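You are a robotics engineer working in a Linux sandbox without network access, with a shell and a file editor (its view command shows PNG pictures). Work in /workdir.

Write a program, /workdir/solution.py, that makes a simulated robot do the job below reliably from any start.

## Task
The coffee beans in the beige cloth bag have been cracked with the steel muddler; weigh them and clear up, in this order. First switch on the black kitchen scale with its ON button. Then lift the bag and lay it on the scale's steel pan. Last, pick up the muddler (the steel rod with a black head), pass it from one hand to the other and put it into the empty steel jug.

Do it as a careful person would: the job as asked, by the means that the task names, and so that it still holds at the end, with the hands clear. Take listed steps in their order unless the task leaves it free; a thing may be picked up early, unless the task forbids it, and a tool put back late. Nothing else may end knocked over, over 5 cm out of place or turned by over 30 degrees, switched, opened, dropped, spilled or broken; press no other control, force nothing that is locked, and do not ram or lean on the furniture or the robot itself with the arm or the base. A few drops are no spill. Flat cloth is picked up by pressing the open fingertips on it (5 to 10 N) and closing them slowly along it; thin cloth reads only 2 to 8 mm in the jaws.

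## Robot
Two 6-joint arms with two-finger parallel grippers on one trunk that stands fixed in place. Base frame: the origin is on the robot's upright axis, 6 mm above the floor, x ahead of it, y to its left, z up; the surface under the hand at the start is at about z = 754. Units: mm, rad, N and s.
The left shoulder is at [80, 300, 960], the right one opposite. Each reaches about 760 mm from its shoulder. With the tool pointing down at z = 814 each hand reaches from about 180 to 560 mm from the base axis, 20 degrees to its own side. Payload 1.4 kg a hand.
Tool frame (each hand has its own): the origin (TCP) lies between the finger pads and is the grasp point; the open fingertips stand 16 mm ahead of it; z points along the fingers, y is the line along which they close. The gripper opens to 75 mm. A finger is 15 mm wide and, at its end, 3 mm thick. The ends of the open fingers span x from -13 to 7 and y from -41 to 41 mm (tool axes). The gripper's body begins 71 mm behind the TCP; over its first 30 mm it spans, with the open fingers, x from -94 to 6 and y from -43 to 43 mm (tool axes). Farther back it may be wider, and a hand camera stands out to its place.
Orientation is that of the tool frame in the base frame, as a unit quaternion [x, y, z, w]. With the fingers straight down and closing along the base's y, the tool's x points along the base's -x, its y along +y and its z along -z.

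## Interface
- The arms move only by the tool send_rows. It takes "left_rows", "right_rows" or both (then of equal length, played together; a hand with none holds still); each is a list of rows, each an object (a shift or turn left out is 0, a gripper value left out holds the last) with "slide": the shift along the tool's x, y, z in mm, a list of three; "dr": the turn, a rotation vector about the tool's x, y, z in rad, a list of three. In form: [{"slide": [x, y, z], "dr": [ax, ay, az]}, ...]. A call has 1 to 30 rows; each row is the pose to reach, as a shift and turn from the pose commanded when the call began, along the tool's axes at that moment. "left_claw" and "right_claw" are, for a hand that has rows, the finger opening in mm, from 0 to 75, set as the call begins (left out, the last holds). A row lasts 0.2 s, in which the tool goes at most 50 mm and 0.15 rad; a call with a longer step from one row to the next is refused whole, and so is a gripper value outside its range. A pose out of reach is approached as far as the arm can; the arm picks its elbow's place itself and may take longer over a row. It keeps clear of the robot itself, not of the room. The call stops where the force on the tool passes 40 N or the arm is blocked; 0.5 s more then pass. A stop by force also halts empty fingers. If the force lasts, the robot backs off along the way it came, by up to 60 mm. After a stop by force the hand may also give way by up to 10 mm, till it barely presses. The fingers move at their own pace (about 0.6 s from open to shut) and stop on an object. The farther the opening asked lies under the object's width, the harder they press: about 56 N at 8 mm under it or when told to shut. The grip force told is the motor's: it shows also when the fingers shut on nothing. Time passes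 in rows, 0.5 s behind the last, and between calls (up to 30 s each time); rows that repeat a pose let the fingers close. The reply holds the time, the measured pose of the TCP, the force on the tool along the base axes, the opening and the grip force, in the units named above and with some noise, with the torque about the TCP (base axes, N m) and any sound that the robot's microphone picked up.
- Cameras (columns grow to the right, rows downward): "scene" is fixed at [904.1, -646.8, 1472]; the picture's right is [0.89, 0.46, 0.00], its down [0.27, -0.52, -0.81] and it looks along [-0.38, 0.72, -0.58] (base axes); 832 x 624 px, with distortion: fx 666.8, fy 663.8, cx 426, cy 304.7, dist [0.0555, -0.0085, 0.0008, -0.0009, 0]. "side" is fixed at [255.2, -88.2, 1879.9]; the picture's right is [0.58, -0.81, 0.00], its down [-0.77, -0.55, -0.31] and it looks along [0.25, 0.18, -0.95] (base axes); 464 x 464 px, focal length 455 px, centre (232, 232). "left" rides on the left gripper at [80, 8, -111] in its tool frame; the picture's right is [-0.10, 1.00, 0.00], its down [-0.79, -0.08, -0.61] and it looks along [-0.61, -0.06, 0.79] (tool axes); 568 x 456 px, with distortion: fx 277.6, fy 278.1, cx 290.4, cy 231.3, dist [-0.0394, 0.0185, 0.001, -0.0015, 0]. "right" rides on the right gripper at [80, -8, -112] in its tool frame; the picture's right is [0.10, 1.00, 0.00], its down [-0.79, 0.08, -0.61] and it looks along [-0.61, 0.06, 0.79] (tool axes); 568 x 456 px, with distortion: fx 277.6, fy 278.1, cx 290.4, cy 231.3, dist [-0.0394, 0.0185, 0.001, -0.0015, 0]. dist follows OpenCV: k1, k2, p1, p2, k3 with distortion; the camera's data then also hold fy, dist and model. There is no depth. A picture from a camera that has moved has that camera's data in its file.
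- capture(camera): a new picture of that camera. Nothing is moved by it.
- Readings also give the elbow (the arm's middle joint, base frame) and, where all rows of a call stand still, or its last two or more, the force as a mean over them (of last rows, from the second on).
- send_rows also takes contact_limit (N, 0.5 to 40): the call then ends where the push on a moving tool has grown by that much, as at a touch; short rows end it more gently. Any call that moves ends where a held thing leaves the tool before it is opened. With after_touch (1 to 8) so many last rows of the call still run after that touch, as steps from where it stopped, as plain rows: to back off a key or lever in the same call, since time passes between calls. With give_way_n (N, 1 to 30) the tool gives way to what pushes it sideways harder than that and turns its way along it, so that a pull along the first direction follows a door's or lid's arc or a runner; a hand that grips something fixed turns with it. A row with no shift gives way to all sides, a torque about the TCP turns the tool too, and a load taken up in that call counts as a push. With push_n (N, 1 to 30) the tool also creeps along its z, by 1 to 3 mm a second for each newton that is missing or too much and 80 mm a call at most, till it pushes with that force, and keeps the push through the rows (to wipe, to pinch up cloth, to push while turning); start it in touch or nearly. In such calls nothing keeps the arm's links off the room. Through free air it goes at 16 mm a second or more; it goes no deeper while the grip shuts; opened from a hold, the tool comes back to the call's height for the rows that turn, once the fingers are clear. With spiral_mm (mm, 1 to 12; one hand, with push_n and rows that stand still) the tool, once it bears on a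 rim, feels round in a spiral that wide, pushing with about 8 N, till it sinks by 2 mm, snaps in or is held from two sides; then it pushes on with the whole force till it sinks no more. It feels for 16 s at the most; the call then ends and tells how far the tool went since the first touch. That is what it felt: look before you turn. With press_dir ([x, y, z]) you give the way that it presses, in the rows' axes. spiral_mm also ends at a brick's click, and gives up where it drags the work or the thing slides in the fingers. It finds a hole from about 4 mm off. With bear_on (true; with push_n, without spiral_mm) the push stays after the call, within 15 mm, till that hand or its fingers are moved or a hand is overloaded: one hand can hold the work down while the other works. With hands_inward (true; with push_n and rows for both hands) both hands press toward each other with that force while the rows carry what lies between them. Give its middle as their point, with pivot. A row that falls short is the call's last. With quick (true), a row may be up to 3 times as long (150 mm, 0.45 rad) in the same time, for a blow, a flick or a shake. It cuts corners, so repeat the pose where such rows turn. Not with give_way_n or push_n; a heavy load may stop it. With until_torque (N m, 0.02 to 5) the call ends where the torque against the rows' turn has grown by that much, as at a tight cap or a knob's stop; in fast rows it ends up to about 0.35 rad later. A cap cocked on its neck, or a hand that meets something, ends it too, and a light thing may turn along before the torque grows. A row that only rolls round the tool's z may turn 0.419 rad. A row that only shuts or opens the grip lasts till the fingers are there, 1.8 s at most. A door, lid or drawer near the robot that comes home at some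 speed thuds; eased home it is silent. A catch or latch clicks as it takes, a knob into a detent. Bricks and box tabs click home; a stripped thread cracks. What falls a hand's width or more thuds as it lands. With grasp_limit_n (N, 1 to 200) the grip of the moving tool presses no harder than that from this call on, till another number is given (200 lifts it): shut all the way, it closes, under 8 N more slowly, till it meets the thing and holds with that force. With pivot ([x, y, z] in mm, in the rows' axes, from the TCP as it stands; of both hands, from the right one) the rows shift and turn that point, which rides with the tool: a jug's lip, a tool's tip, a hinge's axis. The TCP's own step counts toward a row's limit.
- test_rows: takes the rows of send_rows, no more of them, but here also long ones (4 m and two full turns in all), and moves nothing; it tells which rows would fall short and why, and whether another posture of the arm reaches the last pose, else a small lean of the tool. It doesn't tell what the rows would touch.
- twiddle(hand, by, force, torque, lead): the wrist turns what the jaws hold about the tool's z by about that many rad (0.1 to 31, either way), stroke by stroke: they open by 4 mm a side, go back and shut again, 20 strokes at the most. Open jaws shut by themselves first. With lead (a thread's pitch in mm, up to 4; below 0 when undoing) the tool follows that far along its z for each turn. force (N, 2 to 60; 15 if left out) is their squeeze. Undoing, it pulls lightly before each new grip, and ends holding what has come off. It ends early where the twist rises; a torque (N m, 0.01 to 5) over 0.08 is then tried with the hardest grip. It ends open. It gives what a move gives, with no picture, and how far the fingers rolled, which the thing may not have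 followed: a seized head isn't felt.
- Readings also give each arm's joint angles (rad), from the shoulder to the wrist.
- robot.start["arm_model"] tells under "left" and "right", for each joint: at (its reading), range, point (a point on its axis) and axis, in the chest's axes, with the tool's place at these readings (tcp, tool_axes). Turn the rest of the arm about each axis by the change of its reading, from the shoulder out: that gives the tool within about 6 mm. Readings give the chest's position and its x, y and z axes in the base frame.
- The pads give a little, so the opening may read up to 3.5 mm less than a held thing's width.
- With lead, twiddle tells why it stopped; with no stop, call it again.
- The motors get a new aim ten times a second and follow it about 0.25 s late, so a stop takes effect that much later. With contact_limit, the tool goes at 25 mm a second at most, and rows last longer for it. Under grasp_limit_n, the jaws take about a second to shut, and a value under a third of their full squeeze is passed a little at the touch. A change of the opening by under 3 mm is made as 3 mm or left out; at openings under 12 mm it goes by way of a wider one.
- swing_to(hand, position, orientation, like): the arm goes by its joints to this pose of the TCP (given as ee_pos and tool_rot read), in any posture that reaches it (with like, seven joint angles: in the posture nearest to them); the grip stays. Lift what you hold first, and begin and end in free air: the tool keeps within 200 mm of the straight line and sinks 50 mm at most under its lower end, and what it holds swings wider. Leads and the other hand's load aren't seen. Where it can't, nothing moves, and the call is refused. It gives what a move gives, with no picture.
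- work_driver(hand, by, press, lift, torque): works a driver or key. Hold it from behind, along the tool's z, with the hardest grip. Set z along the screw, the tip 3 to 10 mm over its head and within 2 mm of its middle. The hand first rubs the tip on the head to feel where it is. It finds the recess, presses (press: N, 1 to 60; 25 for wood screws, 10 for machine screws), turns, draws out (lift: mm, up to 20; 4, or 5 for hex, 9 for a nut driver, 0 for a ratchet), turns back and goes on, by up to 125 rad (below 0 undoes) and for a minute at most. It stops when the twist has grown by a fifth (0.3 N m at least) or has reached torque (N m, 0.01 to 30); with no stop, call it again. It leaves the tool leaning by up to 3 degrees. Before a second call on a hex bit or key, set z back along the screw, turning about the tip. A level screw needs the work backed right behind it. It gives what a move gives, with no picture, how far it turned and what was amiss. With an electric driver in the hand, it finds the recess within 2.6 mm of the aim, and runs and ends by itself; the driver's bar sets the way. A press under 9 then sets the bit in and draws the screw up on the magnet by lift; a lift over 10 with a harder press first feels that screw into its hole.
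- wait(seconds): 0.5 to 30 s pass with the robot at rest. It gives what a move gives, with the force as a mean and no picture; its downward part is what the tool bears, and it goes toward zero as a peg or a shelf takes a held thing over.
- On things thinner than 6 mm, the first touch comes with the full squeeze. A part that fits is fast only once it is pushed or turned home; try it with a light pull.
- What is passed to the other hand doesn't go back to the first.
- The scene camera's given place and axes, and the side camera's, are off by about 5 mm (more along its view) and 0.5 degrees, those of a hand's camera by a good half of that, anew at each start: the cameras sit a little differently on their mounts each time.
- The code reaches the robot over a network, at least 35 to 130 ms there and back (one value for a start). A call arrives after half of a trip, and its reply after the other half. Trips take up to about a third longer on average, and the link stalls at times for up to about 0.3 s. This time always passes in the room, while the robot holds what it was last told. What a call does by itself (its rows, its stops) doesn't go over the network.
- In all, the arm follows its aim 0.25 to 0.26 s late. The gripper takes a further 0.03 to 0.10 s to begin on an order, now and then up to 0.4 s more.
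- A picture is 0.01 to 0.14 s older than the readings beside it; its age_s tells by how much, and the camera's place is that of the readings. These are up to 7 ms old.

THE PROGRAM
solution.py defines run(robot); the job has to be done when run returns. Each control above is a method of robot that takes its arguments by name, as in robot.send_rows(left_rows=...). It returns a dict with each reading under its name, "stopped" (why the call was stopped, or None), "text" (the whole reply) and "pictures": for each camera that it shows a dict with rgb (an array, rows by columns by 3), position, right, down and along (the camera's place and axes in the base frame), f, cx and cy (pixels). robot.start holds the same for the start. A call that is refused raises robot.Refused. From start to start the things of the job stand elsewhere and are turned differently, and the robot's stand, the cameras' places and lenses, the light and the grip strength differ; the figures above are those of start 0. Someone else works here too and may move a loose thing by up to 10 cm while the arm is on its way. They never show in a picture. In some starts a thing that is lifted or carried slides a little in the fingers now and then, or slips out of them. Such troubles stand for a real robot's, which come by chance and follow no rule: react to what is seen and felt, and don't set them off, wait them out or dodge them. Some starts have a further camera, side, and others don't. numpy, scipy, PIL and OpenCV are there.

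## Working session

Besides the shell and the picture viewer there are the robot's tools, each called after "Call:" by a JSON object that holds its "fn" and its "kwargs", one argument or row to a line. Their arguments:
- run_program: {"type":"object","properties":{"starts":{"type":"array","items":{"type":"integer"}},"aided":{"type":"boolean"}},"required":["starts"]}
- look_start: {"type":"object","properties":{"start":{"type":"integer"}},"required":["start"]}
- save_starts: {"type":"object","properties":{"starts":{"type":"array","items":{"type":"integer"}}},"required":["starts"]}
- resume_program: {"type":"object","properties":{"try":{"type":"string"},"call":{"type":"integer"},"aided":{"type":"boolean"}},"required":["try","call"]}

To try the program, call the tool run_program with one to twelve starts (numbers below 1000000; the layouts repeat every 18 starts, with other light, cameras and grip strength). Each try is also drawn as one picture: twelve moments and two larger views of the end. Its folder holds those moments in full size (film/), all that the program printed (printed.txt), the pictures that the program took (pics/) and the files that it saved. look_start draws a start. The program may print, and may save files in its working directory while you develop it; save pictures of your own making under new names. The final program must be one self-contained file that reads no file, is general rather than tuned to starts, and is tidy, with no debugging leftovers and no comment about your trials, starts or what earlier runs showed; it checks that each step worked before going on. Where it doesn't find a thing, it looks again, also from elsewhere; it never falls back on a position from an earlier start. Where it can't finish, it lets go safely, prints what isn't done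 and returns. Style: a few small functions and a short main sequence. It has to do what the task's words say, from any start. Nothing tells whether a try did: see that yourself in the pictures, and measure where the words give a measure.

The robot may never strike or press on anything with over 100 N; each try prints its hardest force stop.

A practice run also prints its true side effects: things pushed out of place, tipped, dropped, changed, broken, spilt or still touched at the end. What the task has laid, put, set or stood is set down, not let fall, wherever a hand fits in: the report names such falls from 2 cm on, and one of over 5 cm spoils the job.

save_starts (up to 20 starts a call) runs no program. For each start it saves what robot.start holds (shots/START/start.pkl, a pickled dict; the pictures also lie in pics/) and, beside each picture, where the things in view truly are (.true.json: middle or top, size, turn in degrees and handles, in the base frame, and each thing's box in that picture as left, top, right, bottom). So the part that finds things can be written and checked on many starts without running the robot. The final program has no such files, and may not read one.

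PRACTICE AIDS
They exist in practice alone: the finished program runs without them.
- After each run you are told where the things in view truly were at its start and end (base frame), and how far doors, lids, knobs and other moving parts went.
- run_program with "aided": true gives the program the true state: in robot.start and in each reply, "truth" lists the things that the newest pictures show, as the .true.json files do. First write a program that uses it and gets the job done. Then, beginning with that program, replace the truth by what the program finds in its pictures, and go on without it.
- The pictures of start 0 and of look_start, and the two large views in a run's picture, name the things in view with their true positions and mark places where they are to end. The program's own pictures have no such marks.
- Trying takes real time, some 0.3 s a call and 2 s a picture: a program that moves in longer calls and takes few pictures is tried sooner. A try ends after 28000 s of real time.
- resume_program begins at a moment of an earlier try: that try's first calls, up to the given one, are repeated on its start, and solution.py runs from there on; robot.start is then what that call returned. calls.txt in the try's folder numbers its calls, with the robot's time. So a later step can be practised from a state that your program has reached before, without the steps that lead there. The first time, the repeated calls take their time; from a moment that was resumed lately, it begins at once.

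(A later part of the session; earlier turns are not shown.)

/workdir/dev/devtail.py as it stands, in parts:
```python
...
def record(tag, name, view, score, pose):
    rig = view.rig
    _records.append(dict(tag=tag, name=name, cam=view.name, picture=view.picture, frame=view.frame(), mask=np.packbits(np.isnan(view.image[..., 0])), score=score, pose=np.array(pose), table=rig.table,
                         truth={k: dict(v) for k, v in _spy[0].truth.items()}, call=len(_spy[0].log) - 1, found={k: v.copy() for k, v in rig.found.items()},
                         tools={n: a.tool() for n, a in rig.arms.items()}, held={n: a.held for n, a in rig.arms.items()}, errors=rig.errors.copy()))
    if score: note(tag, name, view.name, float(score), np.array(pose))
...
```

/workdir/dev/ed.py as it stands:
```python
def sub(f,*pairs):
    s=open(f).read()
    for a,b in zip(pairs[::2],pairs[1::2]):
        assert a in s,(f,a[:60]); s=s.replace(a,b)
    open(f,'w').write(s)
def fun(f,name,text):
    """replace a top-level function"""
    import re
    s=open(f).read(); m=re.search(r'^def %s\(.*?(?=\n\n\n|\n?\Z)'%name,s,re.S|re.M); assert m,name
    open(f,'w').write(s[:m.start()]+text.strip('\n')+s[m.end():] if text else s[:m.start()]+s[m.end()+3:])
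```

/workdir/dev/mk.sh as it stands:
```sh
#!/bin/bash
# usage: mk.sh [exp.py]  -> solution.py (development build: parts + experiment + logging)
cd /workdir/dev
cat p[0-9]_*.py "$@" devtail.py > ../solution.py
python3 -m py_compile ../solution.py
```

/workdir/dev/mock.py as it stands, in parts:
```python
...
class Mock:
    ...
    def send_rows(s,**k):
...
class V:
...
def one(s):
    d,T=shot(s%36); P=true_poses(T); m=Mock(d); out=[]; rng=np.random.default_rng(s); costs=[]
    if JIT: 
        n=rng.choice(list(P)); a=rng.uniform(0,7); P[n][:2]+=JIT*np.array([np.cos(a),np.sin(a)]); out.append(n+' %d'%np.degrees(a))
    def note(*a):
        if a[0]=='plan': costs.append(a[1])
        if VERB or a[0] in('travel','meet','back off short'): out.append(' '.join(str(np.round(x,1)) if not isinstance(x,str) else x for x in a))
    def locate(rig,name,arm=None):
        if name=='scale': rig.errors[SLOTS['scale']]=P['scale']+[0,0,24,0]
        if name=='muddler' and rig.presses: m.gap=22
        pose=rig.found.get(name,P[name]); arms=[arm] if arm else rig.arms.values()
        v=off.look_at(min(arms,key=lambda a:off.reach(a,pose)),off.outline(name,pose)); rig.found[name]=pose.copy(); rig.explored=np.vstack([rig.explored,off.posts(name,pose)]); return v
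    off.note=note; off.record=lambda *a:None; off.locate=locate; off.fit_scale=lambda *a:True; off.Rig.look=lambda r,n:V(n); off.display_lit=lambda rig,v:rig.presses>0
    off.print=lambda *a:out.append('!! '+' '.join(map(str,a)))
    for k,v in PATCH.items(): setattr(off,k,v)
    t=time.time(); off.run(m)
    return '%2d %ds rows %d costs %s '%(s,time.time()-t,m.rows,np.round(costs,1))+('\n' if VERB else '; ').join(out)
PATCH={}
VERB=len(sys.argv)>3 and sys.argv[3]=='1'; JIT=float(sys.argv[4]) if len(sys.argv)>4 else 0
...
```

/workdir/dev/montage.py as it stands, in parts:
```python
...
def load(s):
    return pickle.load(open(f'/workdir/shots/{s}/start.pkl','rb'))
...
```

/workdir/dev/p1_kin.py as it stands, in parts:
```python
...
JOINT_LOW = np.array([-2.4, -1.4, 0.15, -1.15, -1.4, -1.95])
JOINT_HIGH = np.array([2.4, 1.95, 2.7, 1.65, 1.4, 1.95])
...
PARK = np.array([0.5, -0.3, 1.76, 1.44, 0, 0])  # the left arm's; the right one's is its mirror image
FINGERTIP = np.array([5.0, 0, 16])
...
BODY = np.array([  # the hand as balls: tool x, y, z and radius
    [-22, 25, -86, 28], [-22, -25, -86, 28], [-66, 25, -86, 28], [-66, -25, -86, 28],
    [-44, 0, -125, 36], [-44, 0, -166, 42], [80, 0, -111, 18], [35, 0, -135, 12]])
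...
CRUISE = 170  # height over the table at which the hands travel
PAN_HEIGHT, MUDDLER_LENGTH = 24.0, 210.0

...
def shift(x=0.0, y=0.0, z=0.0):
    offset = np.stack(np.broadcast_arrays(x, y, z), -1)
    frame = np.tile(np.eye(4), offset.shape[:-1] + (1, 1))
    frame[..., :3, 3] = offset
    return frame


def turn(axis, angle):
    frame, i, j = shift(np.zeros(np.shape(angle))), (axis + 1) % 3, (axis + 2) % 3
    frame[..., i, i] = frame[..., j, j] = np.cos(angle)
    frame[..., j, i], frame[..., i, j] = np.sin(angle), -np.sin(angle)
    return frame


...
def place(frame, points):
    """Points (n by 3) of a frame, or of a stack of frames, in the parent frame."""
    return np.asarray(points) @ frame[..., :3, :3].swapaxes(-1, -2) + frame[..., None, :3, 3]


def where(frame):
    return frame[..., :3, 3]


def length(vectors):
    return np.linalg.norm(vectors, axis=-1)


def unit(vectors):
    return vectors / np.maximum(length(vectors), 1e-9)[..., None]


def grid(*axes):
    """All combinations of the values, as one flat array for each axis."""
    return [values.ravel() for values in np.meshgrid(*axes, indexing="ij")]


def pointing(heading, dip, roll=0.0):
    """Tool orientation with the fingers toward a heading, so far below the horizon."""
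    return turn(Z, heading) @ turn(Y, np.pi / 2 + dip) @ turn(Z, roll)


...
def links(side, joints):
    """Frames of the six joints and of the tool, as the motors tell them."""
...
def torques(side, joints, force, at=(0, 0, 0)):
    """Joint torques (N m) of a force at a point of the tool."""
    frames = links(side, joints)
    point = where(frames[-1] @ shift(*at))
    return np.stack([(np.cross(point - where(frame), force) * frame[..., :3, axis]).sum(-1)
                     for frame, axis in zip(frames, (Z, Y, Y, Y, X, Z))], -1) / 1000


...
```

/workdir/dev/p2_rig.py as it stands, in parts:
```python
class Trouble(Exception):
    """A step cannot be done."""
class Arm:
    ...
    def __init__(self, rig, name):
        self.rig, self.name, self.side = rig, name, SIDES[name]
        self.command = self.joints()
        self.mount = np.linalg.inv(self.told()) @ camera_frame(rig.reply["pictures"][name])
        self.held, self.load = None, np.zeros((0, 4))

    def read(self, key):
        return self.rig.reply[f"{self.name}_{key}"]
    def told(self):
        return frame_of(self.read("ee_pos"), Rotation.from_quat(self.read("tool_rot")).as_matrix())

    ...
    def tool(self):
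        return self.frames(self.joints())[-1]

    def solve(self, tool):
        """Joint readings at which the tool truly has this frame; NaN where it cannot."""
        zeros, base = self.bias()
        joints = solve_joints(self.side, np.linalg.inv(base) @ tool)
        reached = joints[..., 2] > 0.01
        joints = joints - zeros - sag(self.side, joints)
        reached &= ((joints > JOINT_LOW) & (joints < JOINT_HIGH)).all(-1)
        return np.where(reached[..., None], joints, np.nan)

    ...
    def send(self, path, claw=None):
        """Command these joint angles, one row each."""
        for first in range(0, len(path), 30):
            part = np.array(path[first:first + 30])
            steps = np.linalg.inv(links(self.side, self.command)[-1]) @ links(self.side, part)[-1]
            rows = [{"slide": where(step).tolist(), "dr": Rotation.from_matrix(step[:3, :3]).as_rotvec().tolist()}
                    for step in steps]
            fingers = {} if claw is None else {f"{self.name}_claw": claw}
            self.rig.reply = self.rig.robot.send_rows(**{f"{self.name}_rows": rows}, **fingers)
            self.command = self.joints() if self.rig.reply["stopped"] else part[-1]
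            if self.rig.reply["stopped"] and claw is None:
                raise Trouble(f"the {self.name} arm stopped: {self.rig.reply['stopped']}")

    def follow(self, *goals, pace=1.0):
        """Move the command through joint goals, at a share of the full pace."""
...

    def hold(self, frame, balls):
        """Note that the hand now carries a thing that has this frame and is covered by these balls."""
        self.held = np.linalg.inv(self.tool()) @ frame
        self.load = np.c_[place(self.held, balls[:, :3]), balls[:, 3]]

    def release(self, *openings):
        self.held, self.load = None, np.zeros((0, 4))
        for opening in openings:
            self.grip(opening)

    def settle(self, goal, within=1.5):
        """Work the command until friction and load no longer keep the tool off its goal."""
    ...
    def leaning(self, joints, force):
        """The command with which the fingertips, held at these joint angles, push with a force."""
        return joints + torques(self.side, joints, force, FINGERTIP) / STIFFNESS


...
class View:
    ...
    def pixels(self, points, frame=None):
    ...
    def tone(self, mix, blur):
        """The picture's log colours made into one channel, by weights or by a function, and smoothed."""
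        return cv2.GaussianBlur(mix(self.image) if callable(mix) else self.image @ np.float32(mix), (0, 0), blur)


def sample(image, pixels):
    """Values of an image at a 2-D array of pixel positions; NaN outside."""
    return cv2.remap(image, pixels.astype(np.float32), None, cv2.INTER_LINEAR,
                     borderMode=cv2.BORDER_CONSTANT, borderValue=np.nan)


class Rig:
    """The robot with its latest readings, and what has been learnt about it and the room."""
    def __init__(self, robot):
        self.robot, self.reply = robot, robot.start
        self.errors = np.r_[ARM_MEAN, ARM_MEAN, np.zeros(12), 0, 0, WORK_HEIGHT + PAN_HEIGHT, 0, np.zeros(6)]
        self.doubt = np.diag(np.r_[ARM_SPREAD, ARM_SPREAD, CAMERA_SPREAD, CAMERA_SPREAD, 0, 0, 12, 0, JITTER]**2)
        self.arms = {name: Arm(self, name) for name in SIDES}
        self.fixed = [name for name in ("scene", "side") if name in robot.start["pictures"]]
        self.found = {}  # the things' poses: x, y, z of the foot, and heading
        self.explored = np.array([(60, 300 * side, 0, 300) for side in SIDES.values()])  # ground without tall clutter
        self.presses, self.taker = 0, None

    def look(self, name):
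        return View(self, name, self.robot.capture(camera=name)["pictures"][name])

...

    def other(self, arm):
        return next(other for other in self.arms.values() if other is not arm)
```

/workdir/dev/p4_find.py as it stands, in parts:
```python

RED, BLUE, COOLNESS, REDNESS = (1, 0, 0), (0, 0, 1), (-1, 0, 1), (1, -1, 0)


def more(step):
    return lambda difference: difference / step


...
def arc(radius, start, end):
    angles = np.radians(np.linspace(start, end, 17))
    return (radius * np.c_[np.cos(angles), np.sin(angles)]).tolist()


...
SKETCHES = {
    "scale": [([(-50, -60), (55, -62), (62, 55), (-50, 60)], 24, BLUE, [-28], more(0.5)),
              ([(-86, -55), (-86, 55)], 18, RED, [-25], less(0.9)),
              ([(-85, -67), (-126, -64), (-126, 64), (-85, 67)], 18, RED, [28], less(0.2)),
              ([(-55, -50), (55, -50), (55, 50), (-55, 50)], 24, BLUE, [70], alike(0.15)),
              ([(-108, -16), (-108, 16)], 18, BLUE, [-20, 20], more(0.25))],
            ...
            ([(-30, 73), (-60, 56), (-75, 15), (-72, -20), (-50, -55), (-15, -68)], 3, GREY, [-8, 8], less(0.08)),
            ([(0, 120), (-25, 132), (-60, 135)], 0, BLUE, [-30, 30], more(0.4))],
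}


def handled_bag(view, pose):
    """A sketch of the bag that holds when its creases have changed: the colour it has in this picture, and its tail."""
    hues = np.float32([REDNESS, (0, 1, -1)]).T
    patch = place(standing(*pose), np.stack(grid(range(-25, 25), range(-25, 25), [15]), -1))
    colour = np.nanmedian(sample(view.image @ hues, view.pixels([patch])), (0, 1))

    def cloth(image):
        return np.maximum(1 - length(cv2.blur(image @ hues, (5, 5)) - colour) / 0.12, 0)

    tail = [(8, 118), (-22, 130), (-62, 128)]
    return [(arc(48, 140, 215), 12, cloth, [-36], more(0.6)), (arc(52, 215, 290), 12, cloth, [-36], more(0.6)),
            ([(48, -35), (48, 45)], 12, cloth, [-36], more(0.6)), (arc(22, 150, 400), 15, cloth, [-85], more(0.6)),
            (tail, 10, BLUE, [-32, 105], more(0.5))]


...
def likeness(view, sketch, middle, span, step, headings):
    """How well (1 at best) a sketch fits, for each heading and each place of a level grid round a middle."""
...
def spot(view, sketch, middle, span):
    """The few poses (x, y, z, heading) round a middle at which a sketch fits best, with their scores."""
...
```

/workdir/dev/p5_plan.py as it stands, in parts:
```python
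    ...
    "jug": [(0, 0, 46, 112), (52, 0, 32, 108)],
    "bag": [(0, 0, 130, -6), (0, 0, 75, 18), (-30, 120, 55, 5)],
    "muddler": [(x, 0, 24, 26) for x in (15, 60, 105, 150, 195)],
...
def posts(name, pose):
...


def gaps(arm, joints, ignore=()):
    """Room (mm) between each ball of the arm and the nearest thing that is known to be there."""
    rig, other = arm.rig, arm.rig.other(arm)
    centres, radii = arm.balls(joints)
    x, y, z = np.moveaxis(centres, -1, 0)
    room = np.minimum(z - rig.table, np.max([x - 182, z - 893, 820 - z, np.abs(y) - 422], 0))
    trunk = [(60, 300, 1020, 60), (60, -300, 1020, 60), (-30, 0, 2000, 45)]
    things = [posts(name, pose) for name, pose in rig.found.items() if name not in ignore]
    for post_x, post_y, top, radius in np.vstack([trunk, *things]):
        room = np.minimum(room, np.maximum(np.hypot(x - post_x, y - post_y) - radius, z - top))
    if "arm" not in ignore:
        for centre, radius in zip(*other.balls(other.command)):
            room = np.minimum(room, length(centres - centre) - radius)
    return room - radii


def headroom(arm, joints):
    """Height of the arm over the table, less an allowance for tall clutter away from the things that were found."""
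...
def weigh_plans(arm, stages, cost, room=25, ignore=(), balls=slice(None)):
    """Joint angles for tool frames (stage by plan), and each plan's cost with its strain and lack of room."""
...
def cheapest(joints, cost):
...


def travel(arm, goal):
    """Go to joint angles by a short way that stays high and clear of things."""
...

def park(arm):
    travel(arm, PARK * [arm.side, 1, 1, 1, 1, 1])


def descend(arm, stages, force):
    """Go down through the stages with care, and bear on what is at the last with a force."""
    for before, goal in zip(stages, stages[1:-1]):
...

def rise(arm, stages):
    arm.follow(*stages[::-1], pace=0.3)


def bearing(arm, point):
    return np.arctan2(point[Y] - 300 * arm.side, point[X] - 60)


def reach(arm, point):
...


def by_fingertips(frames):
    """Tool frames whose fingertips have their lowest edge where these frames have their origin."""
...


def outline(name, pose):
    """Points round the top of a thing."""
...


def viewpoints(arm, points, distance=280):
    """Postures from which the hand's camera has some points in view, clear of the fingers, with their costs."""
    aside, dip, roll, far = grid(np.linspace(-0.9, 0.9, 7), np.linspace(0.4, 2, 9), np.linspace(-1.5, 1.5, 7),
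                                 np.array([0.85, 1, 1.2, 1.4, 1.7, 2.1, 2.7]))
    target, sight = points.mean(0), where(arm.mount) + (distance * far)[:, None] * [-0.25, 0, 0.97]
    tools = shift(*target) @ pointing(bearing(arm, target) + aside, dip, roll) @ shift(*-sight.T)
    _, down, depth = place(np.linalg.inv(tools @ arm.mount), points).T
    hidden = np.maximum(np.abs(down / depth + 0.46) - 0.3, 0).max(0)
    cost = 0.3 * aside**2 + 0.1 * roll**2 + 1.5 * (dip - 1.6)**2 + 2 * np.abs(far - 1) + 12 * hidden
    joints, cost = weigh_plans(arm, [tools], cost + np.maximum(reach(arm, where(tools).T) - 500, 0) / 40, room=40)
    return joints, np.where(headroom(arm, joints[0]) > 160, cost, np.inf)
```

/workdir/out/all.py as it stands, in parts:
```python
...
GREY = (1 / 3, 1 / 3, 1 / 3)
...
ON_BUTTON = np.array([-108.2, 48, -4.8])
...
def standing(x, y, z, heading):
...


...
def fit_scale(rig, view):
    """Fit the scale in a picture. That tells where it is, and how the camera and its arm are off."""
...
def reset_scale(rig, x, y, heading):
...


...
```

```bash
cd /workdir/dev; grep -h -o "stopped: .*" ../runs/01[4-9]*/printed.txt | sort | uniq -c; python3 - <<'E'
import pickle,glob
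S=set()
for f in glob.glob('/workdir/runs/01[5-8]*/log.pkl'):
    for k,a,d in pickle.load(open(f,'rb'))[0]:
        if d.get('stopped'): S.add(d['stopped'])
print(S); print([k for k in d if k!='pictures'])
E
cat bagev.py
```

```text
      1 stopped: stopped in row 1 (right hand): the held thing left the tool; the commanded pose is now the measured one
      1 stopped: stopped in row 12 (right hand): the force on the tool passed its limit at 40 N (the readings are from after the stop); the commanded pose is now the measured one
      1 stopped: stopped in row 17 (left hand): the held thing left the tool; the commanded pose is now the measured one
      1 stopped: {self.rig.reply['stopped']}")
{'stopped in row 13 (left hand): the held thing left the tool; the commanded pose is now the measured one', 'stopped in row 8 (left hand): the held thing left the tool; the commanded pose is now the measured one', 'stopped in row 11 (left hand): the held thing left the tool; the commanded pose is now the measured one', 'stopped in row 12 (right hand): the held thing left the tool; the commanded pose is now the measured one', 'stopped in row 17 (left hand): the held thing left the tool; the commanded pose is now the measured one', 'stopped in row 14 (right hand): the held thing left the tool; the commanded pose is now the measured one', 'stopped in row 19 (left hand): the held thing left the tool; the commanded pose is now the measured one', 'stopped in row 11 (right hand): the held thing left the tool; the commanded pose is now the measured one', 'stopped in row 12 (left hand): the held thing left the tool; the commanded pose is now the measured one', 'stopped in row 20 (left hand): the held thing left the tool; the commanded pose is now the measured one', 'stopped in row 17 (right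 hand): the held thing left the tool; the commanded pose is now the measured one', 'stopped in row 1 (right hand): the held thing left the tool; the commanded pose is now the measured one', 'stopped in row 9 (right hand): the held thing left the tool; the commanded pose is now the measured one', 'stopped in row 10 (left hand): the held thing left the tool; the commanded pose is now the measured one'}
['stopped', 'text', 'clock', 'left_ee_pos', 'left_tool_rot', 'left_ft_force', 'left_torque', 'left_finger_gap', 'left_grip_force', 'left_joint angles', 'left_elbow', 'right_ee_pos', 'right_tool_rot', 'right_ft_force', 'right_torque', 'right_finger_gap', 'right_grip_force', 'right_joint angles', 'right_elbow', "left joints allow a turn about the tool's z of", 'chest position', 'chest axes', 'truth']
"""bag's true centre: in the believed bag frame while held, and at release"""
from off import *
for f in sorted(glob.glob('/workdir/runs/%s/log.pkl'%sys.argv[1])):
    log,recs=pickle.load(open(f,'rb')); rig=Rig(Fake(log[0][2])); rig.errors=recs[-1]['errors']; out=[]
    for r in [r for r in recs if r['tag']=='hover' and r['name']=='scale' and r['cam'] in SIDES and r['held'][r['cam']] is not None]:
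        arm=rig.arms[r['cam']]; H=r['held'][arm.name]; i=r['call']; loc=lambda B,d:str(np.round(place(np.linalg.inv(B),[things(d)['cloth bag']['centre']])[0]).astype(int))
        out.append('dip %d hover %s'%(np.degrees(-np.arcsin(H[2,2])),loc(r['tools'][arm.name]@H,log[i][2])))
        while log[i][1].get(arm.name+'_claw') is None: i+=1
        rig.reply=log[i-1][2]; B=arm.tool()@H; S=r['found']['scale']
        out.append('tilt %d pan %s down %s g%d open %s after %s'%(np.degrees(np.arccos(B[2,2])),np.round(place(np.linalg.inv(B),[S[:3]+[0,0,24]])[0]).astype(int),loc(B,log[i-1][2]),arm.read('finger_gap'),loc(B,log[i+1][2]),loc(B,log[i+2][2])))
    print(f.split('/')[-2][2:],' '.join(' '.join(out).split()))
```

```bash
cd /workdir/dev; mkdir -p old/c3; cp p?_*.py old/c3/; python3 - <<'E'
from ed import *
sub('p2_rig.py',
'''        self.held, self.load = None, np.zeros((0, 4))

    def read''','''        self.release()

    def read''',
'''            self.command = self.joints() if self.rig.reply["stopped"] else part[-1]
            if self.rig.reply["stopped"] and claw is None:
                raise Trouble(f"the {self.name} arm stopped: {self.rig.reply['stopped']}")
''','''            stop = self.rig.reply["stopped"]
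            self.command = self.joints() if stop else part[-1]
            if stop and claw is None:
                if "left the tool" in stop and self.carrying:
                    raise Trouble(f"the {self.release()} slipped out of the {self.name} hand")
                raise Trouble(stop)
''',
'''    def hold(self, frame, balls):
        """Note that the hand now carries a thing that has this frame and is covered by these balls."""
        self.held = np.linalg.inv(self.tool()) @ frame
        self.load = np.c_[place(self.held, balls[:, :3]), balls[:, 3]]

    def release(self, *openings):
        self.held, self.load = None, np.zeros((0, 4))
        for opening in openings:
            self.grip(opening)
''','''    def hold(self, name, frame):
        """Note that the hand now carries a thing that has this frame."""
        self.carrying, self.held = name, np.linalg.inv(self.tool()) @ frame
        self.load = np.c_[place(self.held, LOADS[name][:, :3]), LOADS[name][:, 3]]
        self.rig.found.pop(name, None)

    def release(self):
        """Note that the hand is empty, and that what it carried is to be looked for below. Returns its name."""
        name, self.carrying, self.load = self.carrying, None, np.zeros((0, 4))
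        if name and name != self.rig.other(self).carrying:
            frame = self.tool() @ self.held
            self.rig.found[name] = np.r_[where(frame)[:2], self.rig.level(name), np.arctan2(frame[Y, X], frame[X, X])]
        return name
''',
'''        self.release()

    def read''','''        self.carrying, self.held, self.load = None, None, np.zeros((0, 4))

    def read''',
'''        self.presses, self.taker = 0, None
''','''        self.sketches, self.alarms, self.presses = dict(SKETCHES), set(), list(PRESSES)
        self.bag_arm = self.cloth = self.taker = self.origin = None
''',
'''    def other(self''','''    def level(self, name):
        return self.table + (BOARD_HEIGHT if name == "bag" else 0)

    def other(self''')
sub('p1_kin.py','PAN_HEIGHT, MUDDLER_LENGTH = 24.0, 210.0','''PAN_HEIGHT, BOARD_HEIGHT, MUDDLER_LENGTH = 24.0, 29.0, 210.0
BAR_FRONT, BAR_END, BAR_LOW, BAR_HIGH = 182, 422, 820, 893  # the crossbar on which the arms stand
PRESSES = (7, 14, 22, 30)  # N on the ON button, try by try
LOADS = {  # balls that cover a carried thing: x, y, z, radius
    "bag": np.array([(x, y, 30, 28) for x, y in ((-50, 0), (40, 0), (0, -40), (10, 100), (-35, 130), (-75, 125))]),
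    "muddler": np.array([(x, 0, 0, 13) for x in (13, 60, 105, 150, 197)]),
}''')
fun('p4_find.py','handled_bag','''
def cloth_hue(view, pose):
    patch = place(standing(*pose), np.stack(grid(range(-25, 25), range(-25, 25), [15]), -1))
    return np.nanmedian(sample(view.image @ HUES, view.pixels([patch])), (0, 1))


def crumpled_bag(hue):
    """A sketch of the bag that holds when its creases have changed: a pouch of this hue, and the pale tail."""
    def cloth(image):
        return np.maximum(1 - length(cv2.blur(np.nan_to_num(image) @ HUES, (5, 5)) - hue) / 0.11, 0)

    return [(arc(48, 140, 215), 12, cloth, [-36], more(0.5)),
            (arc(52, 215, 290), 12, cloth, [-36], more(0.5)),
            ([(48, -35), (48, 45)], 12, cloth, [-36], more(0.5)),
            (arc(22, 150, 400), 15, cloth, [-85], more(0.5)),
            ([(8, 118), (-22, 130), (-62, 128)], 10, BLUE, [-32, 105], more(0.5))]
''')
sub('p4_find.py','''(-1, 0, 1), (1, -1, 0)
''','''(-1, 0, 1), (1, -1, 0)
HUES = np.float32([(1, -1, 0), (0, 1, -1)]).T
''','''more(0.4))],
}''','''more(0.4))],
    "steel end": [(arc(7, 0, 360), 202, RED, [-12], more(0.3)), (arc(7, 0, 360), 202, BLUE, [-12], more(0.5))],
}''')
sub('p5_plan.py','''    "bag": [(0, 0, 130''','''    "filled jug": [(0, 0, 85, 215)],
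    "bag": [(0, 0, 130''','np.max([x - 182, z - 893, 820 - z, np.abs(y) - 422], 0)','np.max([x - BAR_FRONT, z - BAR_HIGH, BAR_LOW - z, np.abs(y) - BAR_END], 0)')
fun('p5_plan.py','park','''
def park(arm):
    """Take an empty hand out of the way."""
    if not arm.carrying:
        travel(arm, PARK * [arm.side, 1, 1, 1, 1, 1])
''')
fun('p5_plan.py','descend','')
fun('p5_plan.py','viewpoints','''
def behind_bar(eyes, points):
    """For each eye, the share of the points that the crossbar hides from it."""
    rays = eyes[:, None] - points
    heights = np.linspace(BAR_LOW, BAR_HIGH, 4)[:, None, None]
    x, y, _ = np.moveaxis(points + rays * ((heights - points[:, Z]) / rays[..., Z])[..., None], -1, 0)
    return ((x < BAR_FRONT) & (np.abs(y) < BAR_END)).any(0).mean(1)


def viewpoints(arm, points, distance=280):
    """Postures from which the hand's camera has some points in view, clear of its fingers and load, with costs."""
    aside, dip, roll, far = grid(np.linspace(-0.9, 0.9, 7), np.linspace(0.4, 2.2, 10), np.linspace(-1.5, 1.5, 7),
                                 np.array([0.85, 1, 1.2, 1.4, 1.7, 2.1, 2.7]))
    sight = where(arm.mount) + (distance * far)[:, None] * unit(np.array([-0.25, 0.4 * bool(arm.carrying), 0.97]))
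    target = points.mean(0)
    tools = shift(*target) @ pointing(bearing(arm, target) + aside, dip, roll) @ shift(*-sight.T)
    eyes = tools @ arm.mount
    _, down, depth = place(np.linalg.inv(eyes), points).T
    hidden = np.maximum(np.abs(down / depth + 0.46) - 0.3, 0).max(0) + 2 * behind_bar(where(eyes), points)
    cost = 0.3 * aside**2 + 0.1 * roll**2 + 1.5 * (dip - 1.6)**2 + 2 * np.abs(far - 1) + 12 * hidden
    joints, cost = weigh_plans(arm, [tools], cost + np.maximum(reach(arm, where(tools).T) - 500, 0) / 40, room=40)
    return joints, np.where(headroom(arm, joints[0]) > 160, cost, np.inf)
''')
E
cat > p6_look.py <<'E'


# ---------------------------------------------------------------- finding the things

SURE = {"scale": 0.6, "muddler": 0.72, "jug": 0.6, "bag": 0.52}  # least likeness at which a thing counts as seen


def hints(rig, name, arms):
    """Where a thing may be: where it was last, where the fixed cameras suggest, where the hands' cameras do."""
    if name in rig.found:
        yield rig.found[name]
    for arm in rig.arms.values():
        park(arm)
    sketch, level = rig.sketches[name], rig.level(name)
    fits = [fit for camera in rig.fixed for fit in spot(rig.look(camera), sketch, [500, 0, level], 850)]
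    for score, pose in sorted(fits, key=lambda fit: -fit[0]):
        note('hint', name, score, pose)
        if score > SURE[name] - 0.1:
            yield pose
    for out, swing in zip(*grid([330, 600], [0.3, -0.7, 1.3])):
        for arm in arms:
            target = np.array([60 + out * np.cos(swing), (300 + out * np.sin(swing)) * arm.side, level])
            score, pose = spot(look_at(arm, target[None], 520), sketch, target, 450)[0]
            note('survey', name, score, pose)
            if score > SURE[name] - 0.1:
                yield pose


def look_at(arm, points, distance=280):
    park(arm.rig.other(arm))
    travel(arm, cheapest(*viewpoints(arm, points, distance))[0])
    return arm.rig.look(arm.name)


def measure(rig, view, name, hint):
    """The exact pose of a thing that a close picture shows near a hint, or None."""
    score, pose = spot(view, rig.sketches[name], [*hint[:2], rig.level(name)], 200)[0]
    record('measure', name, view, score, pose)  # dev
    if score < SURE[name]:
        return None
    if name == "scale":
        reset_scale(rig, *pose[[0, 1, 3]])
        return rig.found["scale"] if fit_scale(rig, view) else None
    return pose


def locate(rig, name, arm=None):
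    """Find a thing, and measure it with the camera of this hand or else of the better placed one."""
    arms = [arm] if arm else rig.arms.values()
    for pose in hints(rig, name, arms):
        for _ in range(3):
            hint, costs = pose, {arm: viewpoints(arm, outline(name, pose))[1].min() for arm in arms}
            if min(reach(arm, hint) for arm in arms) > 900 or not np.isfinite(min(costs.values())):
                break
            view = look_at(min(costs, key=costs.get), outline(name, hint))
            pose = measure(rig, view, name, hint)
            if pose is None:
                break
            if length((pose - hint)[:2]) < 40:
                rig.found[name], rig.explored = pose, np.vstack([rig.explored, posts(name, pose)])
                return view
    raise Trouble(f"the {name} is not to be seen")


def check_in_place(rig, name):
    """Raise the alarm where a camera shows that a thing has been moved; once at most for each camera."""
    for camera in [*rig.fixed, *rig.arms]:
        view = rig.look(camera)
        score, pose = spot(view, rig.sketches[name], rig.found[name][:3], 130)[0]
        record('hover', name, view, score, pose - rig.found[name])  # dev
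        if score > SURE[name] and length((pose - rig.found[name])[:2]) > 22 and (camera, name) not in rig.alarms:
            rig.alarms.add((camera, name))
            raise Trouble(f"the {name} seems to have been moved")


def come_down(arm, name, stages, force):
    """Go down on a thing through the stages, from the first, and bear on it with a force."""
    try:
        check_in_place(arm.rig, name)
        for before, goal in zip(stages, stages[1:-1]):
            arm.follow(arm.command + goal - before, pace=0.3)
            arm.settle(goal)
        check_in_place(arm.rig, name)
        arm.follow(arm.command + arm.leaning(stages[-1], force) - stages[-2], pace=0.2)
    except Trouble:
        rise(arm, stages)
        raise


def approach(arm, name, plans):
    """Bring the hand to the first stage of the best plan for a thing. Returns all its stages."""
    park(arm.rig.other(arm))
    stages = cheapest(*plans(arm, standing(*arm.rig.found[name])))
    travel(arm, stages[0])
    return stages
E
python3 - <<'E'
from ed import *
sub('p2_rig.py','''push with a force."""
        return joints + torques(self.side, joints, force, FINGERTIP)''','''press down with a force."""
        return joints + torques(self.side, joints, [0, 0, -force], FINGERTIP)''')
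fun('p5_plan.py','rise','''
def rise(arm, stages):
    """Go back up through those of the stages that the hand has passed."""
    nearest = length(where(links(arm.side, stages)[-1]) - where(arm.told())).argmin()
    arm.follow(*stages[nearest::-1], pace=0.3)
''')
E
cat > p7_steps.py <<'E'


# ---------------------------------------------------------------- the scale

def get_bearings(rig):
    locate(rig, "scale")
    for arm in rig.arms.values():
        calibrate(arm)
        park(arm)
    for camera in rig.fixed:
        fit_scale(rig, rig.look(camera))
    for name in ("jug", "muddler", "bag"):
        locate(rig, name)


def calibrate(arm):
    """Learn how an arm's readings are off, by looking at the scale from very different postures."""
    rig, used, good = arm.rig, [], 0
    park(rig.other(arm))
    while good < 4:
        if len(used) == 9:
            raise Trouble(f"the {arm.name} camera does not make out the scale")
        (joints,), cost = viewpoints(arm, posts("scale", rig.found["scale"])[:, :3], 330)
        novelty = np.min([length(joints - before) for before in used], 0) if used else 0
        used.append(joints[np.nanargmin(cost - 2 * np.minimum(novelty, 1.5))])
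        travel(arm, used[-1])
        good += fit_scale(rig, rig.look(arm.name))


def display_lit(rig, view):
    x, y = np.meshgrid(np.arange(-116, -100), np.arange(-20, 21))
    points = place(standing(*rig.found["scale"]), np.stack([x, y, 0 * x + 18], -1))
    field, digits = np.percentile(sample(view.tone(GREY, 0.5), view.pixels(points)), [50, 97])
    note('display', digits - field)
    if np.isnan(field):
        raise Trouble("the display is out of sight")
    return digits - field > 0.2


def button_plans(arm, scale):
    button = where(scale @ shift(*ON_BUTTON) @ shift(z=PAN_HEIGHT))
    aside, dip, roll = grid(np.linspace(-0.9, 0.9, 7), np.linspace(0.9, 2.3, 15), np.linspace(-1.5, 1.5, 7))
    tools = by_fingertips(shift(*button) @ pointing(bearing(arm, button) + aside, dip, roll))
    cost = 3 * (dip - 1.45)**2 + 0.2 * aside**2 + 0.1 * roll**2
    return weigh_plans(arm, [shift(z=up) @ tools for up in (110, 30, 4, 0)], cost, ignore=["scale"],
                       balls=slice(4, None))


def switch_on(rig):
    """Press ON, a little harder each time, till the display is lit."""
    arm = min(rig.arms.values(), key=lambda arm: button_plans(arm, standing(*rig.found["scale"]))[1].min())
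    arm.grip(0)
    while not display_lit(rig, locate(rig, "scale", arm)):
        if not rig.presses:
            raise Trouble("the display stays dark")
        stages = approach(arm, "scale", button_plans)
        come_down(arm, "scale", stages, rig.presses[0])
        del rig.presses[0]
        rise(arm, stages)


# ---------------------------------------------------------------- the bag

BAG_PINCH, BAG_MIDDLE = np.array([-6, 14, 18]), np.array([-2, 26, 0])


def pinch_plans(arm, bag):
    middle = where(bag @ shift(*BAG_PINCH))
    short, aside, dip = grid(np.arange(0, 60, 3), np.linspace(-0.6, 0.6, 9), np.radians(np.arange(26, 95, 2)))
    ahead = shift(*middle) @ turn(Z, bearing(arm, middle))
    stages = [by_fingertips(ahead @ shift(-short - back, 0, up) @ pointing(aside, dip))
              for up, back in ((150, 40), (90, 15), (45, 0), (10, 0), (-5, 0))]
    cost = (short / 25)**2 + aside**2 + 4 * (dip - 1.1)**2
    return weigh_plans(arm, stages, cost, room=15, balls=slice(8, None))


def laying_plans(arm, scale):
    spin, tilt = grid(np.radians(np.arange(0, 360, 5)), np.radians(np.arange(0, 45, 3)))
    level = scale @ shift(z=PAN_HEIGHT + 1) @ turn(Z, spin) @ shift(*-BAG_MIDDLE) @ np.linalg.inv(arm.held)
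    tools = level @ shift(*FINGERTIP) @ turn(Y, tilt) @ shift(*-FINGERTIP)
    return weigh_plans(arm, [shift(z=up) @ tools for up in (130, 75, 30, 0)], (tilt / 0.3)**2, room=12,
                       ignore=["scale"])


def beyond_fingertips(arm):
    """The log colour that the hand's camera sees where a pinched cloth hangs."""
    view, (y, ahead) = arm.rig.look(arm.name), np.meshgrid(np.arange(-20, 21), np.arange(3, 12))
    note('beyond', np.nanmedian(sample(view.image, view.pixels(FINGERTIP + np.stack([ahead, y, ahead], -1), arm.mount)), (0, 1)))
    return np.nanmedian(sample(view.image, view.pixels(FINGERTIP + np.stack([ahead, y, ahead], -1), arm.mount)), (0, 1))


def pinch_bag(arm):
    rig, bag = arm.rig, arm.rig.found["bag"]
    arm.grip(75)
    stages = approach(arm, "bag", pinch_plans)
    come_down(arm, "bag", stages, 9)
    rig.sketches["bag"] = crumpled_bag(rig.cloth)
    arm.grip(0)
    note('pinch', place(np.linalg.inv(standing(*bag)) @ arm.tool(), [FINGERTIP]), arm.read('finger_gap'))
    bag[Z] = place(arm.tool(), [FINGERTIP])[0, Z] - BAG_PINCH[Z]
    arm.hold("bag", standing(*bag))
    rig.origin = place(arm.tool(), arm.load[:, :3]).mean(0)
    rise(arm, stages)
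    if length(beyond_fingertips(arm) @ HUES - rig.cloth) > 0.28:
        arm.follow(*stages, pace=0.3)
        arm.release()
        arm.grip(75)
        rise(arm, stages)
        raise Trouble("the bag did not come up")


def lay_bag(arm):
    """Lay the bag on the pan, and knead it off a fingertip where it has caught on one."""
    stages = approach(arm, "scale", laying_plans)
    held = beyond_fingertips(arm)
    come_down(arm, "scale", stages, 4)
    arm.release()
    for _ in range(3):
        arm.grip(40)
        arm.grip(72)
        rise(arm, stages[1:])
        change = beyond_fingertips(arm) - held
        if length(change @ HUES) > 0.07 or abs(change.mean()) > 0.35:
            break
        arm.follow(stages[-1], arm.leaning(stages[-1], 8), pace=0.25)
    rise(arm, stages)


def bag_on_pan(rig):
    view = locate(rig, "bag", rig.bag_arm)
    if rig.cloth is None:
        rig.cloth = cloth_hue(view, rig.found["bag"])
    note('off pan', where(np.linalg.inv(standing(*rig.found["bag"]) @ shift(*BAG_MIDDLE)) @ standing(*rig.found["scale"])))
    return length((where(standing(*rig.found["bag"]) @ shift(*BAG_MIDDLE)) - rig.found["scale"][:3])[:2]) < 40


def weigh_bag(rig):
    arm = rig.bag_arm = rig.bag_arm or min(rig.arms.values(), key=lambda arm: reach(arm, rig.found["bag"]))
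    if not arm.carrying:
        if bag_on_pan(rig):
            return
        pinch_bag(arm)
    lay_bag(arm)
    if not bag_on_pan(rig):
        raise Trouble("the bag lies off the middle of the pan")


# ---------------------------------------------------------------- the muddler

END_FOR_END = shift(MUDDLER_LENGTH) @ turn(Z, np.pi)


def picking_plans(arm, muddler):
    """Grips near one end that leave the other free, for the other hand or, once it has been passed, for the jug."""
    passed = arm is arm.rig.taker
    along, flip, dip, head_up = grid([40] if passed else np.arange(35, 81, 5), [0, np.pi],
                                     np.radians(np.arange(40, 121, 5)), [False, True])
    grips = by_fingertips(shift(along, 0, 1) @ pointing(flip, dip))
    if passed:
        jug, holds = standing(*arm.rig.found["jug"]), np.linalg.inv(grips) @ shift(z=12.5) @ END_FOR_END
        cost = np.repeat([jug_plans(arm, jug, held)[1].min() for held in holds[::2]], 2)
    else:
        x, _, z = np.moveaxis(place(grips, BODY[:, :3]), -1, 0)
        free = (np.hypot(np.maximum(175 - x, 0), z - 12) - BODY[:, 3]).min(1)
        cost = ((along - 72) / 25)**2 + (np.maximum(60 - free, 0) / 20)**2
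    grips[head_up != passed] = END_FOR_END @ grips[head_up != passed]
    stages = [muddler @ shift(z=up) @ grips for up in (120, 40, 5, 0)]
    return weigh_plans(arm, stages, cost + 2 * (dip - 1.35)**2 + 5 * head_up, room=15, ignore=["muddler", "arm"],
                       balls=slice(4, None))


def lifting_plans(arm):
    """Ways up that, where need be, first draw the load out from under the crossbar."""
    way, far = grid(np.radians(np.arange(0, 360, 30)), np.array([0, 25, 50, 75, 100]))
    stages = [shift(part * far * np.cos(way), part * far * np.sin(way), up) @ arm.tool()
              for part, up in ((1, 120), (1, 70), (1, 25), (0, 25))]
    return weigh_plans(arm, stages, far / 100, room=22, balls=slice(4, None))


def end_grip(slant):
    """The tool's frame in the muddler's, gripping the free end at a slant to the rod."""
    return shift(172) @ turn(Y, -np.pi / 2 - slant) @ shift(z=-3)


def jug_plans(arm, jug, held=None):
    held = arm.held if held is None else held
    circle = np.radians(np.arange(0, 360, 20))
    way, lean, spin = grid(circle, np.radians([8, 14, 20]), circle)
    tools = [jug @ turn(Z, way) @ shift(out * np.tan(lean), 0, up) @ turn(Y, -np.pi / 2 - lean) @ turn(X, spin)
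             @ np.linalg.inv(held) for up, out in ((165, 0), (135, 0), (95, 0), (20, 48), (8, 55))]
    return weigh_plans(arm, tools, ((lean - 0.26) / 0.15)**2, ignore=["arm"], balls=slice(16))


def grips_rod(arm):
    return 15 < arm.read("finger_gap") < 30


def pick_muddler(rig):
    """Pick it up with the hand that is worse placed for the jug, unless it has been passed over already."""
    locate(rig, "muddler")
    arm = rig.taker or min(rig.arms.values(),
                           key=lambda arm: reach(arm, rig.found["muddler"]) - reach(arm, rig.found["jug"]))
    locate(rig, "jug", rig.taker or rig.other(arm))
    locate(rig, "muddler", arm)
    arm.grip(70)
    stages = approach(arm, "muddler", picking_plans)
    come_down(arm, "muddler", stages, 1)
    arm.grip(0)
    if not grips_rod(arm):
        arm.grip(70)
        rise(arm, stages)
        raise Trouble("the muddler is not between the fingers")
    rod = standing(*rig.found["muddler"]) @ shift(z=12.5)
    near_head = length(where(rod) - where(arm.tool())) < MUDDLER_LENGTH / 2
    arm.hold("muddler", rod @ END_FOR_END if near_head == (arm is rig.taker) else rod)
    rig.origin = place(arm.tool(), arm.load[:, :3]).mean(0)
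    note('pick', near_head, arm.held[:3], arm.read('finger_gap'))
    arm.follow(*cheapest(*lifting_plans(arm))[::-1], pace=0.3)
    return arm


def plan_meeting(giver, taker, backs):
    """The giver's posture for the hand-over, and the taker's grip in the muddler's frame."""
    rig, jug = giver.rig, standing(*giver.rig.found["jug"])
    slant = min(np.radians([15, 30, 45, 60]),
                key=lambda slant: jug_plans(taker, jug, np.linalg.inv(end_grip(slant)))[1].min() + slant)
    x, y, up, heading, dip, roll = grid([300, 370, 440, 510], [-140, -70, 0, 70, 140], [130, 180, 230],
                                        np.linspace(-0.4, 1.8, 7) * taker.side, np.linspace(-0.2, 1.3, 6),
                                        np.linspace(-1.5, 1.5, 7))
    offers = shift(x, y, rig.table + up) @ pointing(heading, dip, roll)
    rods = offers @ giver.held
    cost = 2 * (1 - rods[:, Z, X]) + up / 150 + (length((where(offers) - rig.explored.mean(0)[:3])[:, :2]) / 200)**2
    (offering,), cost = weigh_plans(giver, [offers], cost, room=40, ignore=["arm"])
    index, spin = grid(np.argsort(cost)[:1500], np.radians([-130, -110, -90, -70, -50, 50, 70, 90, 110, 130]))
    grips = turn(X, spin) @ end_grip(slant)
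    taking, cost = weigh_plans(taker, [rods[index] @ grips @ back for back in backs],
                               cost[index] + 3 * np.cos(spin)**2, room=35, ignore=["arm"])
    best = np.argsort(cost)[:1500]
    (given, radii), (taken, others) = giver.balls(offering[index[best]], 60), taker.balls(taking[-1, best], 60)
    apart = length(given[:, :, None] - taken[:, None]) - radii[:, None] - others
    apart = np.delete(apart, 16 + np.arange(len(giver.load)), 1).min((1, 2))
    cost = np.nan_to_num(cost[best] + (np.maximum(20 - apart, 0) / 10)**2, nan=np.inf, posinf=np.inf)
    if not np.isfinite(cost.min()):
        raise Trouble("the hands cannot meet")
    choice = best[np.argmin(cost)]
    note('meet', slant, spin[choice], cost.min(), apart[np.argmin(cost)], where(offers[index[choice]]), rods[index[choice], 2, 0])
    return offering[index[choice]], grips[choice]


def hand_over(giver):
    rig, taker, backs = giver.rig, giver.rig.other(giver), shift(z=[-90, -45, 0])
    offering, grip = plan_meeting(giver, taker, backs)
    park(taker)
    travel(giver, offering)
    giver.settle(offering)
    taker.grip(62)
    stages = taker.solve(giver.tool() @ giver.held @ grip @ backs, slack=0.1)
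    travel(taker, stages[0])
    taker.settle(stages[0])
    for camera in [taker.name, giver.name, *rig.fixed]: record('offer', 'muddler', rig.look(camera), 0, giver.tool() @ giver.held)  # dev
    taker.follow(*stages[1:], pace=0.3)
    taker.settle(stages[-1])
    taker.grip(0)
    if not grips_rod(taker):
        taker.grip(62)
        rise(taker, stages)
        set_down(giver)
        raise Trouble("the other hand missed the muddler")
    taker.hold("muddler", giver.tool() @ giver.held)
    note('take', taker.held[:3], taker.read('finger_gap'))
    rig.taker = taker
    giver.release()
    giver.grip(60)
    back_off(giver, 60)


def back_off(arm, distance):
    """Draw the open hand back along its fingers, as far of the way as the arm can."""
    way = arm.solve(arm.tool() @ shift(z=-np.linspace(0, distance, 9)[1:]), slack=0.1)
    way = way[np.isfinite(way).all(1)]
    if len(way) < 8: note('back off short', len(way))  # dev
    arm.follow(arm.command, *way)


def stands_in_jug(arm):
    """Whether two pictures from either side agree that the muddler's end is over the jug."""
    jug, scores = arm.rig.found["jug"][:3], 1
    for aside in (-60, 60):
        view = look_at(arm, jug + [[0, aside, 200]])
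        record('filled', 'jug', view, 0, jug)  # dev
        seen = likeness(view, SKETCHES["steel end"], jug, 70, 2, [0])[0][0]
        scores = np.minimum(scores, cv2.dilate(seen, np.ones((5, 5))))
    note('stands', scores.max())
    return scores.max() > 0.5


def put_away(rig):
    arm = next((arm for arm in rig.arms.values() if arm.carrying), None) or pick_muddler(rig)
    if not rig.taker:
        hand_over(arm)
    arm = rig.taker
    stages = approach(arm, "jug", jug_plans)
    if not grips_rod(arm):
        raise Trouble(f"the {arm.release()} is no longer in the hand")
    record('over', 'muddler', rig.look(arm.name), 0, arm.tool() @ arm.held)  # dev
    come_down(arm, "jug", stages, 3)
    record('bottom', 'muddler', rig.look(arm.name), 0, arm.tool() @ arm.held)  # dev
    note('depth', where(arm.tool() @ arm.held)[Z] - rig.table)
    if where(arm.tool() @ arm.held)[Z] - rig.table > 60:
        rise(arm, stages)
        locate(rig, "jug", arm)
        raise Trouble("the muddler did not go into the jug")
    arm.follow(arm.joints(), pace=0.3)
    arm.release()
    arm.grip(65)
    back_off(arm, 80)
    rig.found["filled jug"] = rig.found["jug"]
    if not stands_in_jug(arm):
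        raise Trouble("the muddler is not to be seen in the jug")


# ---------------------------------------------------------------- the job

def set_down(arm):
    """Lay what the hand carries back where it was picked up, as flat as the hand can."""
    aside, dip, roll = grid(np.linspace(-1.2, 1.2, 13), np.linspace(0.2, 2, 19), np.linspace(-1.5, 1.5, 13))
    tools = pointing(bearing(arm, arm.rig.origin) + aside, dip, roll) @ shift(*-arm.load[:, :3].mean(0))
    droop = -place(tools, arm.load[:, :3])[..., Z].min(1)
    stages = [shift(*arm.rig.origin) @ shift(z=droop + up) @ tools for up in (120, 40, 12)]
    stages = cheapest(*weigh_plans(arm, stages, droop / 10, room=10))
    park(arm.rig.other(arm))
    travel(arm, stages[0])
    arm.follow(*stages[1:], arm.leaning(stages[-1], 2), pace=0.2)
    arm.release()
    arm.grip(60)
    rise(arm, stages)


def attempt(step, subject, tries):
    for _ in range(tries):
        try:
            step(subject)
            return True
        except Trouble as trouble:
            print(f"{step.__name__}: {trouble}")
            note('TROUBLE', str(trouble))
    return False


def run(robot):
    rig = Rig(robot)
    steps = [(get_bearings, "find the things"), (switch_on, "switch the scale on"),
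             (weigh_bag, "lay the bag on the pan"), (put_away, "pass the muddler over and put it into the jug")]
    while steps and attempt(steps[0][0], rig, 5):
        del steps[0]
    for arm in rig.arms.values():
        if arm.carrying:
            attempt(set_down, arm, 2)
        attempt(park, arm, 2)
    print("Not done: " + "; ".join(text for _, text in steps) if steps else "Done.")
E
python3 - <<'E'
from ed import *
sub('p2_rig.py','def solve(self, tool):','def solve(self, tool, slack=0.0):','(joints > JOINT_LOW) & (joints < JOINT_HIGH)','(joints > JOINT_LOW - slack) & (joints < JOINT_HIGH + slack)',
'''            self.rig.reply = self.rig.robot.send_rows(**{f"{self.name}_rows": rows}, **fingers)
''','''            try:
                self.rig.reply = self.rig.robot.send_rows(**{f"{self.name}_rows": rows}, **fingers)
            except self.rig.robot.Refused as refusal:
                raise Trouble(str(refusal)) from None
''')
sub('mock.py',"if name=='muddler' and rig.presses: m.gap=22","if name=='muddler' and len(rig.presses)<4: m.gap=22","rig.presses>0","len(rig.presses)<4","PATCH={}","PATCH=dict(check_in_place=lambda *a:None,cloth_hue=lambda *a:np.array([.2,.2]),beyond_fingertips=lambda a:np.array([4.4,4.2,4.]) if a.carrying else np.ones(3),stands_in_jug=lambda a:[off.look_at(a,a.rig.found['jug'][:3]+[[0,y,200]]) for y in(-60,60)])")
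E
export OMP_NUM_THREADS=1; time python3 mock.py 0 18
```

```text
 0 11s rows 811 costs [0.7 0.4 0.8 2.4 0.7 0.1 0.7 2.4 2.3 0.  1.3 0.5 0.4 0.5 0.1 0.  0.2 0.7 0.7] meet 0.3 -1.6 1.7 62.9 [510. -70. 884.] 0.8; !! Done.
 1 11s rows 847 costs [1.1 0.3 0.7 2.2 1.1 0.1 1.1 2.  1.6 0.  1.4 0.3 0.3 0.3 0.  0.  0.2 0.7 0.7] meet 0.3 -1.6 1.7 56.1 [ 510. -140.  881.] 0.7; !! Done.
 2 10s rows 935 costs [7.6 0.4 0.2 1.9 5.5 0.8 5.5 1.8 0.2 4.2 6.7 0.2 1.  0.2 0.6 0.5 0.  1.4 0.8] meet 0.8 -1.6 2.6 17.5 [ 300. -140.  883.] 0.9; !! Done.
 3 10s rows 852 costs [1.  0.4 0.7 1.8 0.7 0.1 0.7 1.8 0.7 0.3 1.4 0.3 0.4 0.3 0.  0.  0.2 0.7 0.7] meet 0.3 -1.6 1.5 56.8 [510. -70. 891.] 0.8; !! Done.
 4 10s rows 856 costs [0.7 0.4 0.7 2.4 0.8 0.1 0.8 2.4 2.6 0.  1.4 0.3 0.4 0.3 0.  0.  0.3 0.7 0.8] meet 0.3 -1.6 1.5 56.9 [510. -70. 892.] 0.8; !! Done.
 5 10s rows 899 costs [0.8 0.4 0.7 2.4 0.8 0.1 0.8 2.4 1.9 0.5 1.4 0.3 0.4 0.3 0.  0.  0.2 0.7 0.7] meet 0.3 -1.6 1.6 56.9 [ 510. -140.  886.] 0.8; !! Done.
 6 10s rows 849 costs [1.6 0.4 2.  2.1 1.6 0.1 1.6 1.8 0.6 0.6 4.4 2.  0.6 2.  3.9 2.4 0.1 1.  0.8] meet 0.5 -1.6 4.5 6.1 [ 300. -140.  895.] 0.8; !! Done.
 7 10s rows 840 costs [0.8 0.3 0.7 2.4 0.7 0.1 0.7 2.4 2.8 0.  1.3 0.3 0.3 0.3 0.  0.  0.2 0.7 0.8] meet 0.3 -1.6 1.5 56.8 [510. -70. 884.] 0.8; !! Done.
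 8 9s rows 815 costs [3.2 0.4 0.7 1.4 2.6 1.4 2.6 1.4 0.2 0.2 4.  0.3 0.4 2.4 2.2 0.3 0.4 1.1 0.8] meet 0.3 -1.6 3.7 108.0 [370. 140. 895.] 0.6; !! Done.
 9 10s rows 862 costs [1.8 0.3 0.2 1.9 1.8 0.1 1.8 1.8 0.6 0.7 2.9 0.2 1.2 0.2 0.7 0.6 0.  1.5 0.8] meet 0.8 -1.6 3.0 15.4 [ 300. -140.  937.] 0.9; !! Done.
10 10s rows 806 costs [0.7 0.4 0.7 1.9 0.7 0.1 0.7 1.9 1.3 0.2 1.4 0.3 0.4 0.3 0.  0.  0.3 0.7 0.7] meet 0.3 -1.6 1.4 56.9 [510.   0. 890.] 0.8; !! Done.
11 10s rows 899 costs [1.4 1.  0.3 2.2 1.4 0.1 1.4 2.2 0.9 0.1 2.2 0.3 0.6 0.3 1.5 1.  0.1 1.  0.8] meet 0.5 -1.6 3.2 8.8 [ 440. -140.  884.] 0.9; !! Done.
12 10s rows 809 costs [0.7 0.3 0.7 2.3 0.7 0.  0.7 2.3 1.6 0.  1.4 0.3 0.3 0.3 0.  0.  0.2 0.7 0.7] meet 0.3 -1.6 1.4 56.9 [510.  70. 880.] 0.8; !! Done.
13 10s rows 789 costs [0.8 0.4 1.1 2.3 0.8 0.1 0.8 2.3 1.6 0.  1.4 0.8 0.4 0.8 0.1 0.1 0.  0.7 0.7] meet 0.5 -1.6 1.6 62.6 [510.   0. 900.] 0.8; !! Done.
14 10s rows 786 costs [0.7 0.4 1.  2.3 0.7 0.  0.7 2.1 1.4 0.  1.4 0.8 0.4 0.8 0.1 0.  0.3 0.7 0.8] meet 0.3 -1.6 1.5 62.8 [510.   0. 890.] 0.8; !! Done.
15 10s rows 813 costs [1.  1.  0.2 2.4 1.  0.  1.  2.4 2.5 0.1 1.5 0.2 0.6 0.2 0.2 0.4 0.2 1.  0.8] meet 0.5 -1.6 2.1 32.9 [ 510. -140.  888.] 0.8; !! Done.
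16 10s rows 862 costs [1.8 1.1 0.2 2.2 1.8 0.1 1.8 1.8 0.8 0.2 3.  0.2 1.4 0.2 0.1 0.4 0.  2.1 1.5] meet 1.0 -1.6 2.6 43.7 [ 370. -140.  896.] 0.9; !! Done.
17 10s rows 826 costs [0.8 0.4 1.1 2.4 0.8 0.1 0.8 2.4 2.3 0.  1.3 0.9 0.4 0.9 0.1 0.  0.  0.7 0.7] meet 0.5 -1.6 1.7 69.0 [510.   0. 897.] 0.7; !! Done.
real	1m36.723s
user	3m6.741s
sys	0m1.179s
```

```bash
cd /workdir/dev; ./mk.sh
```

```text
(no output)
```

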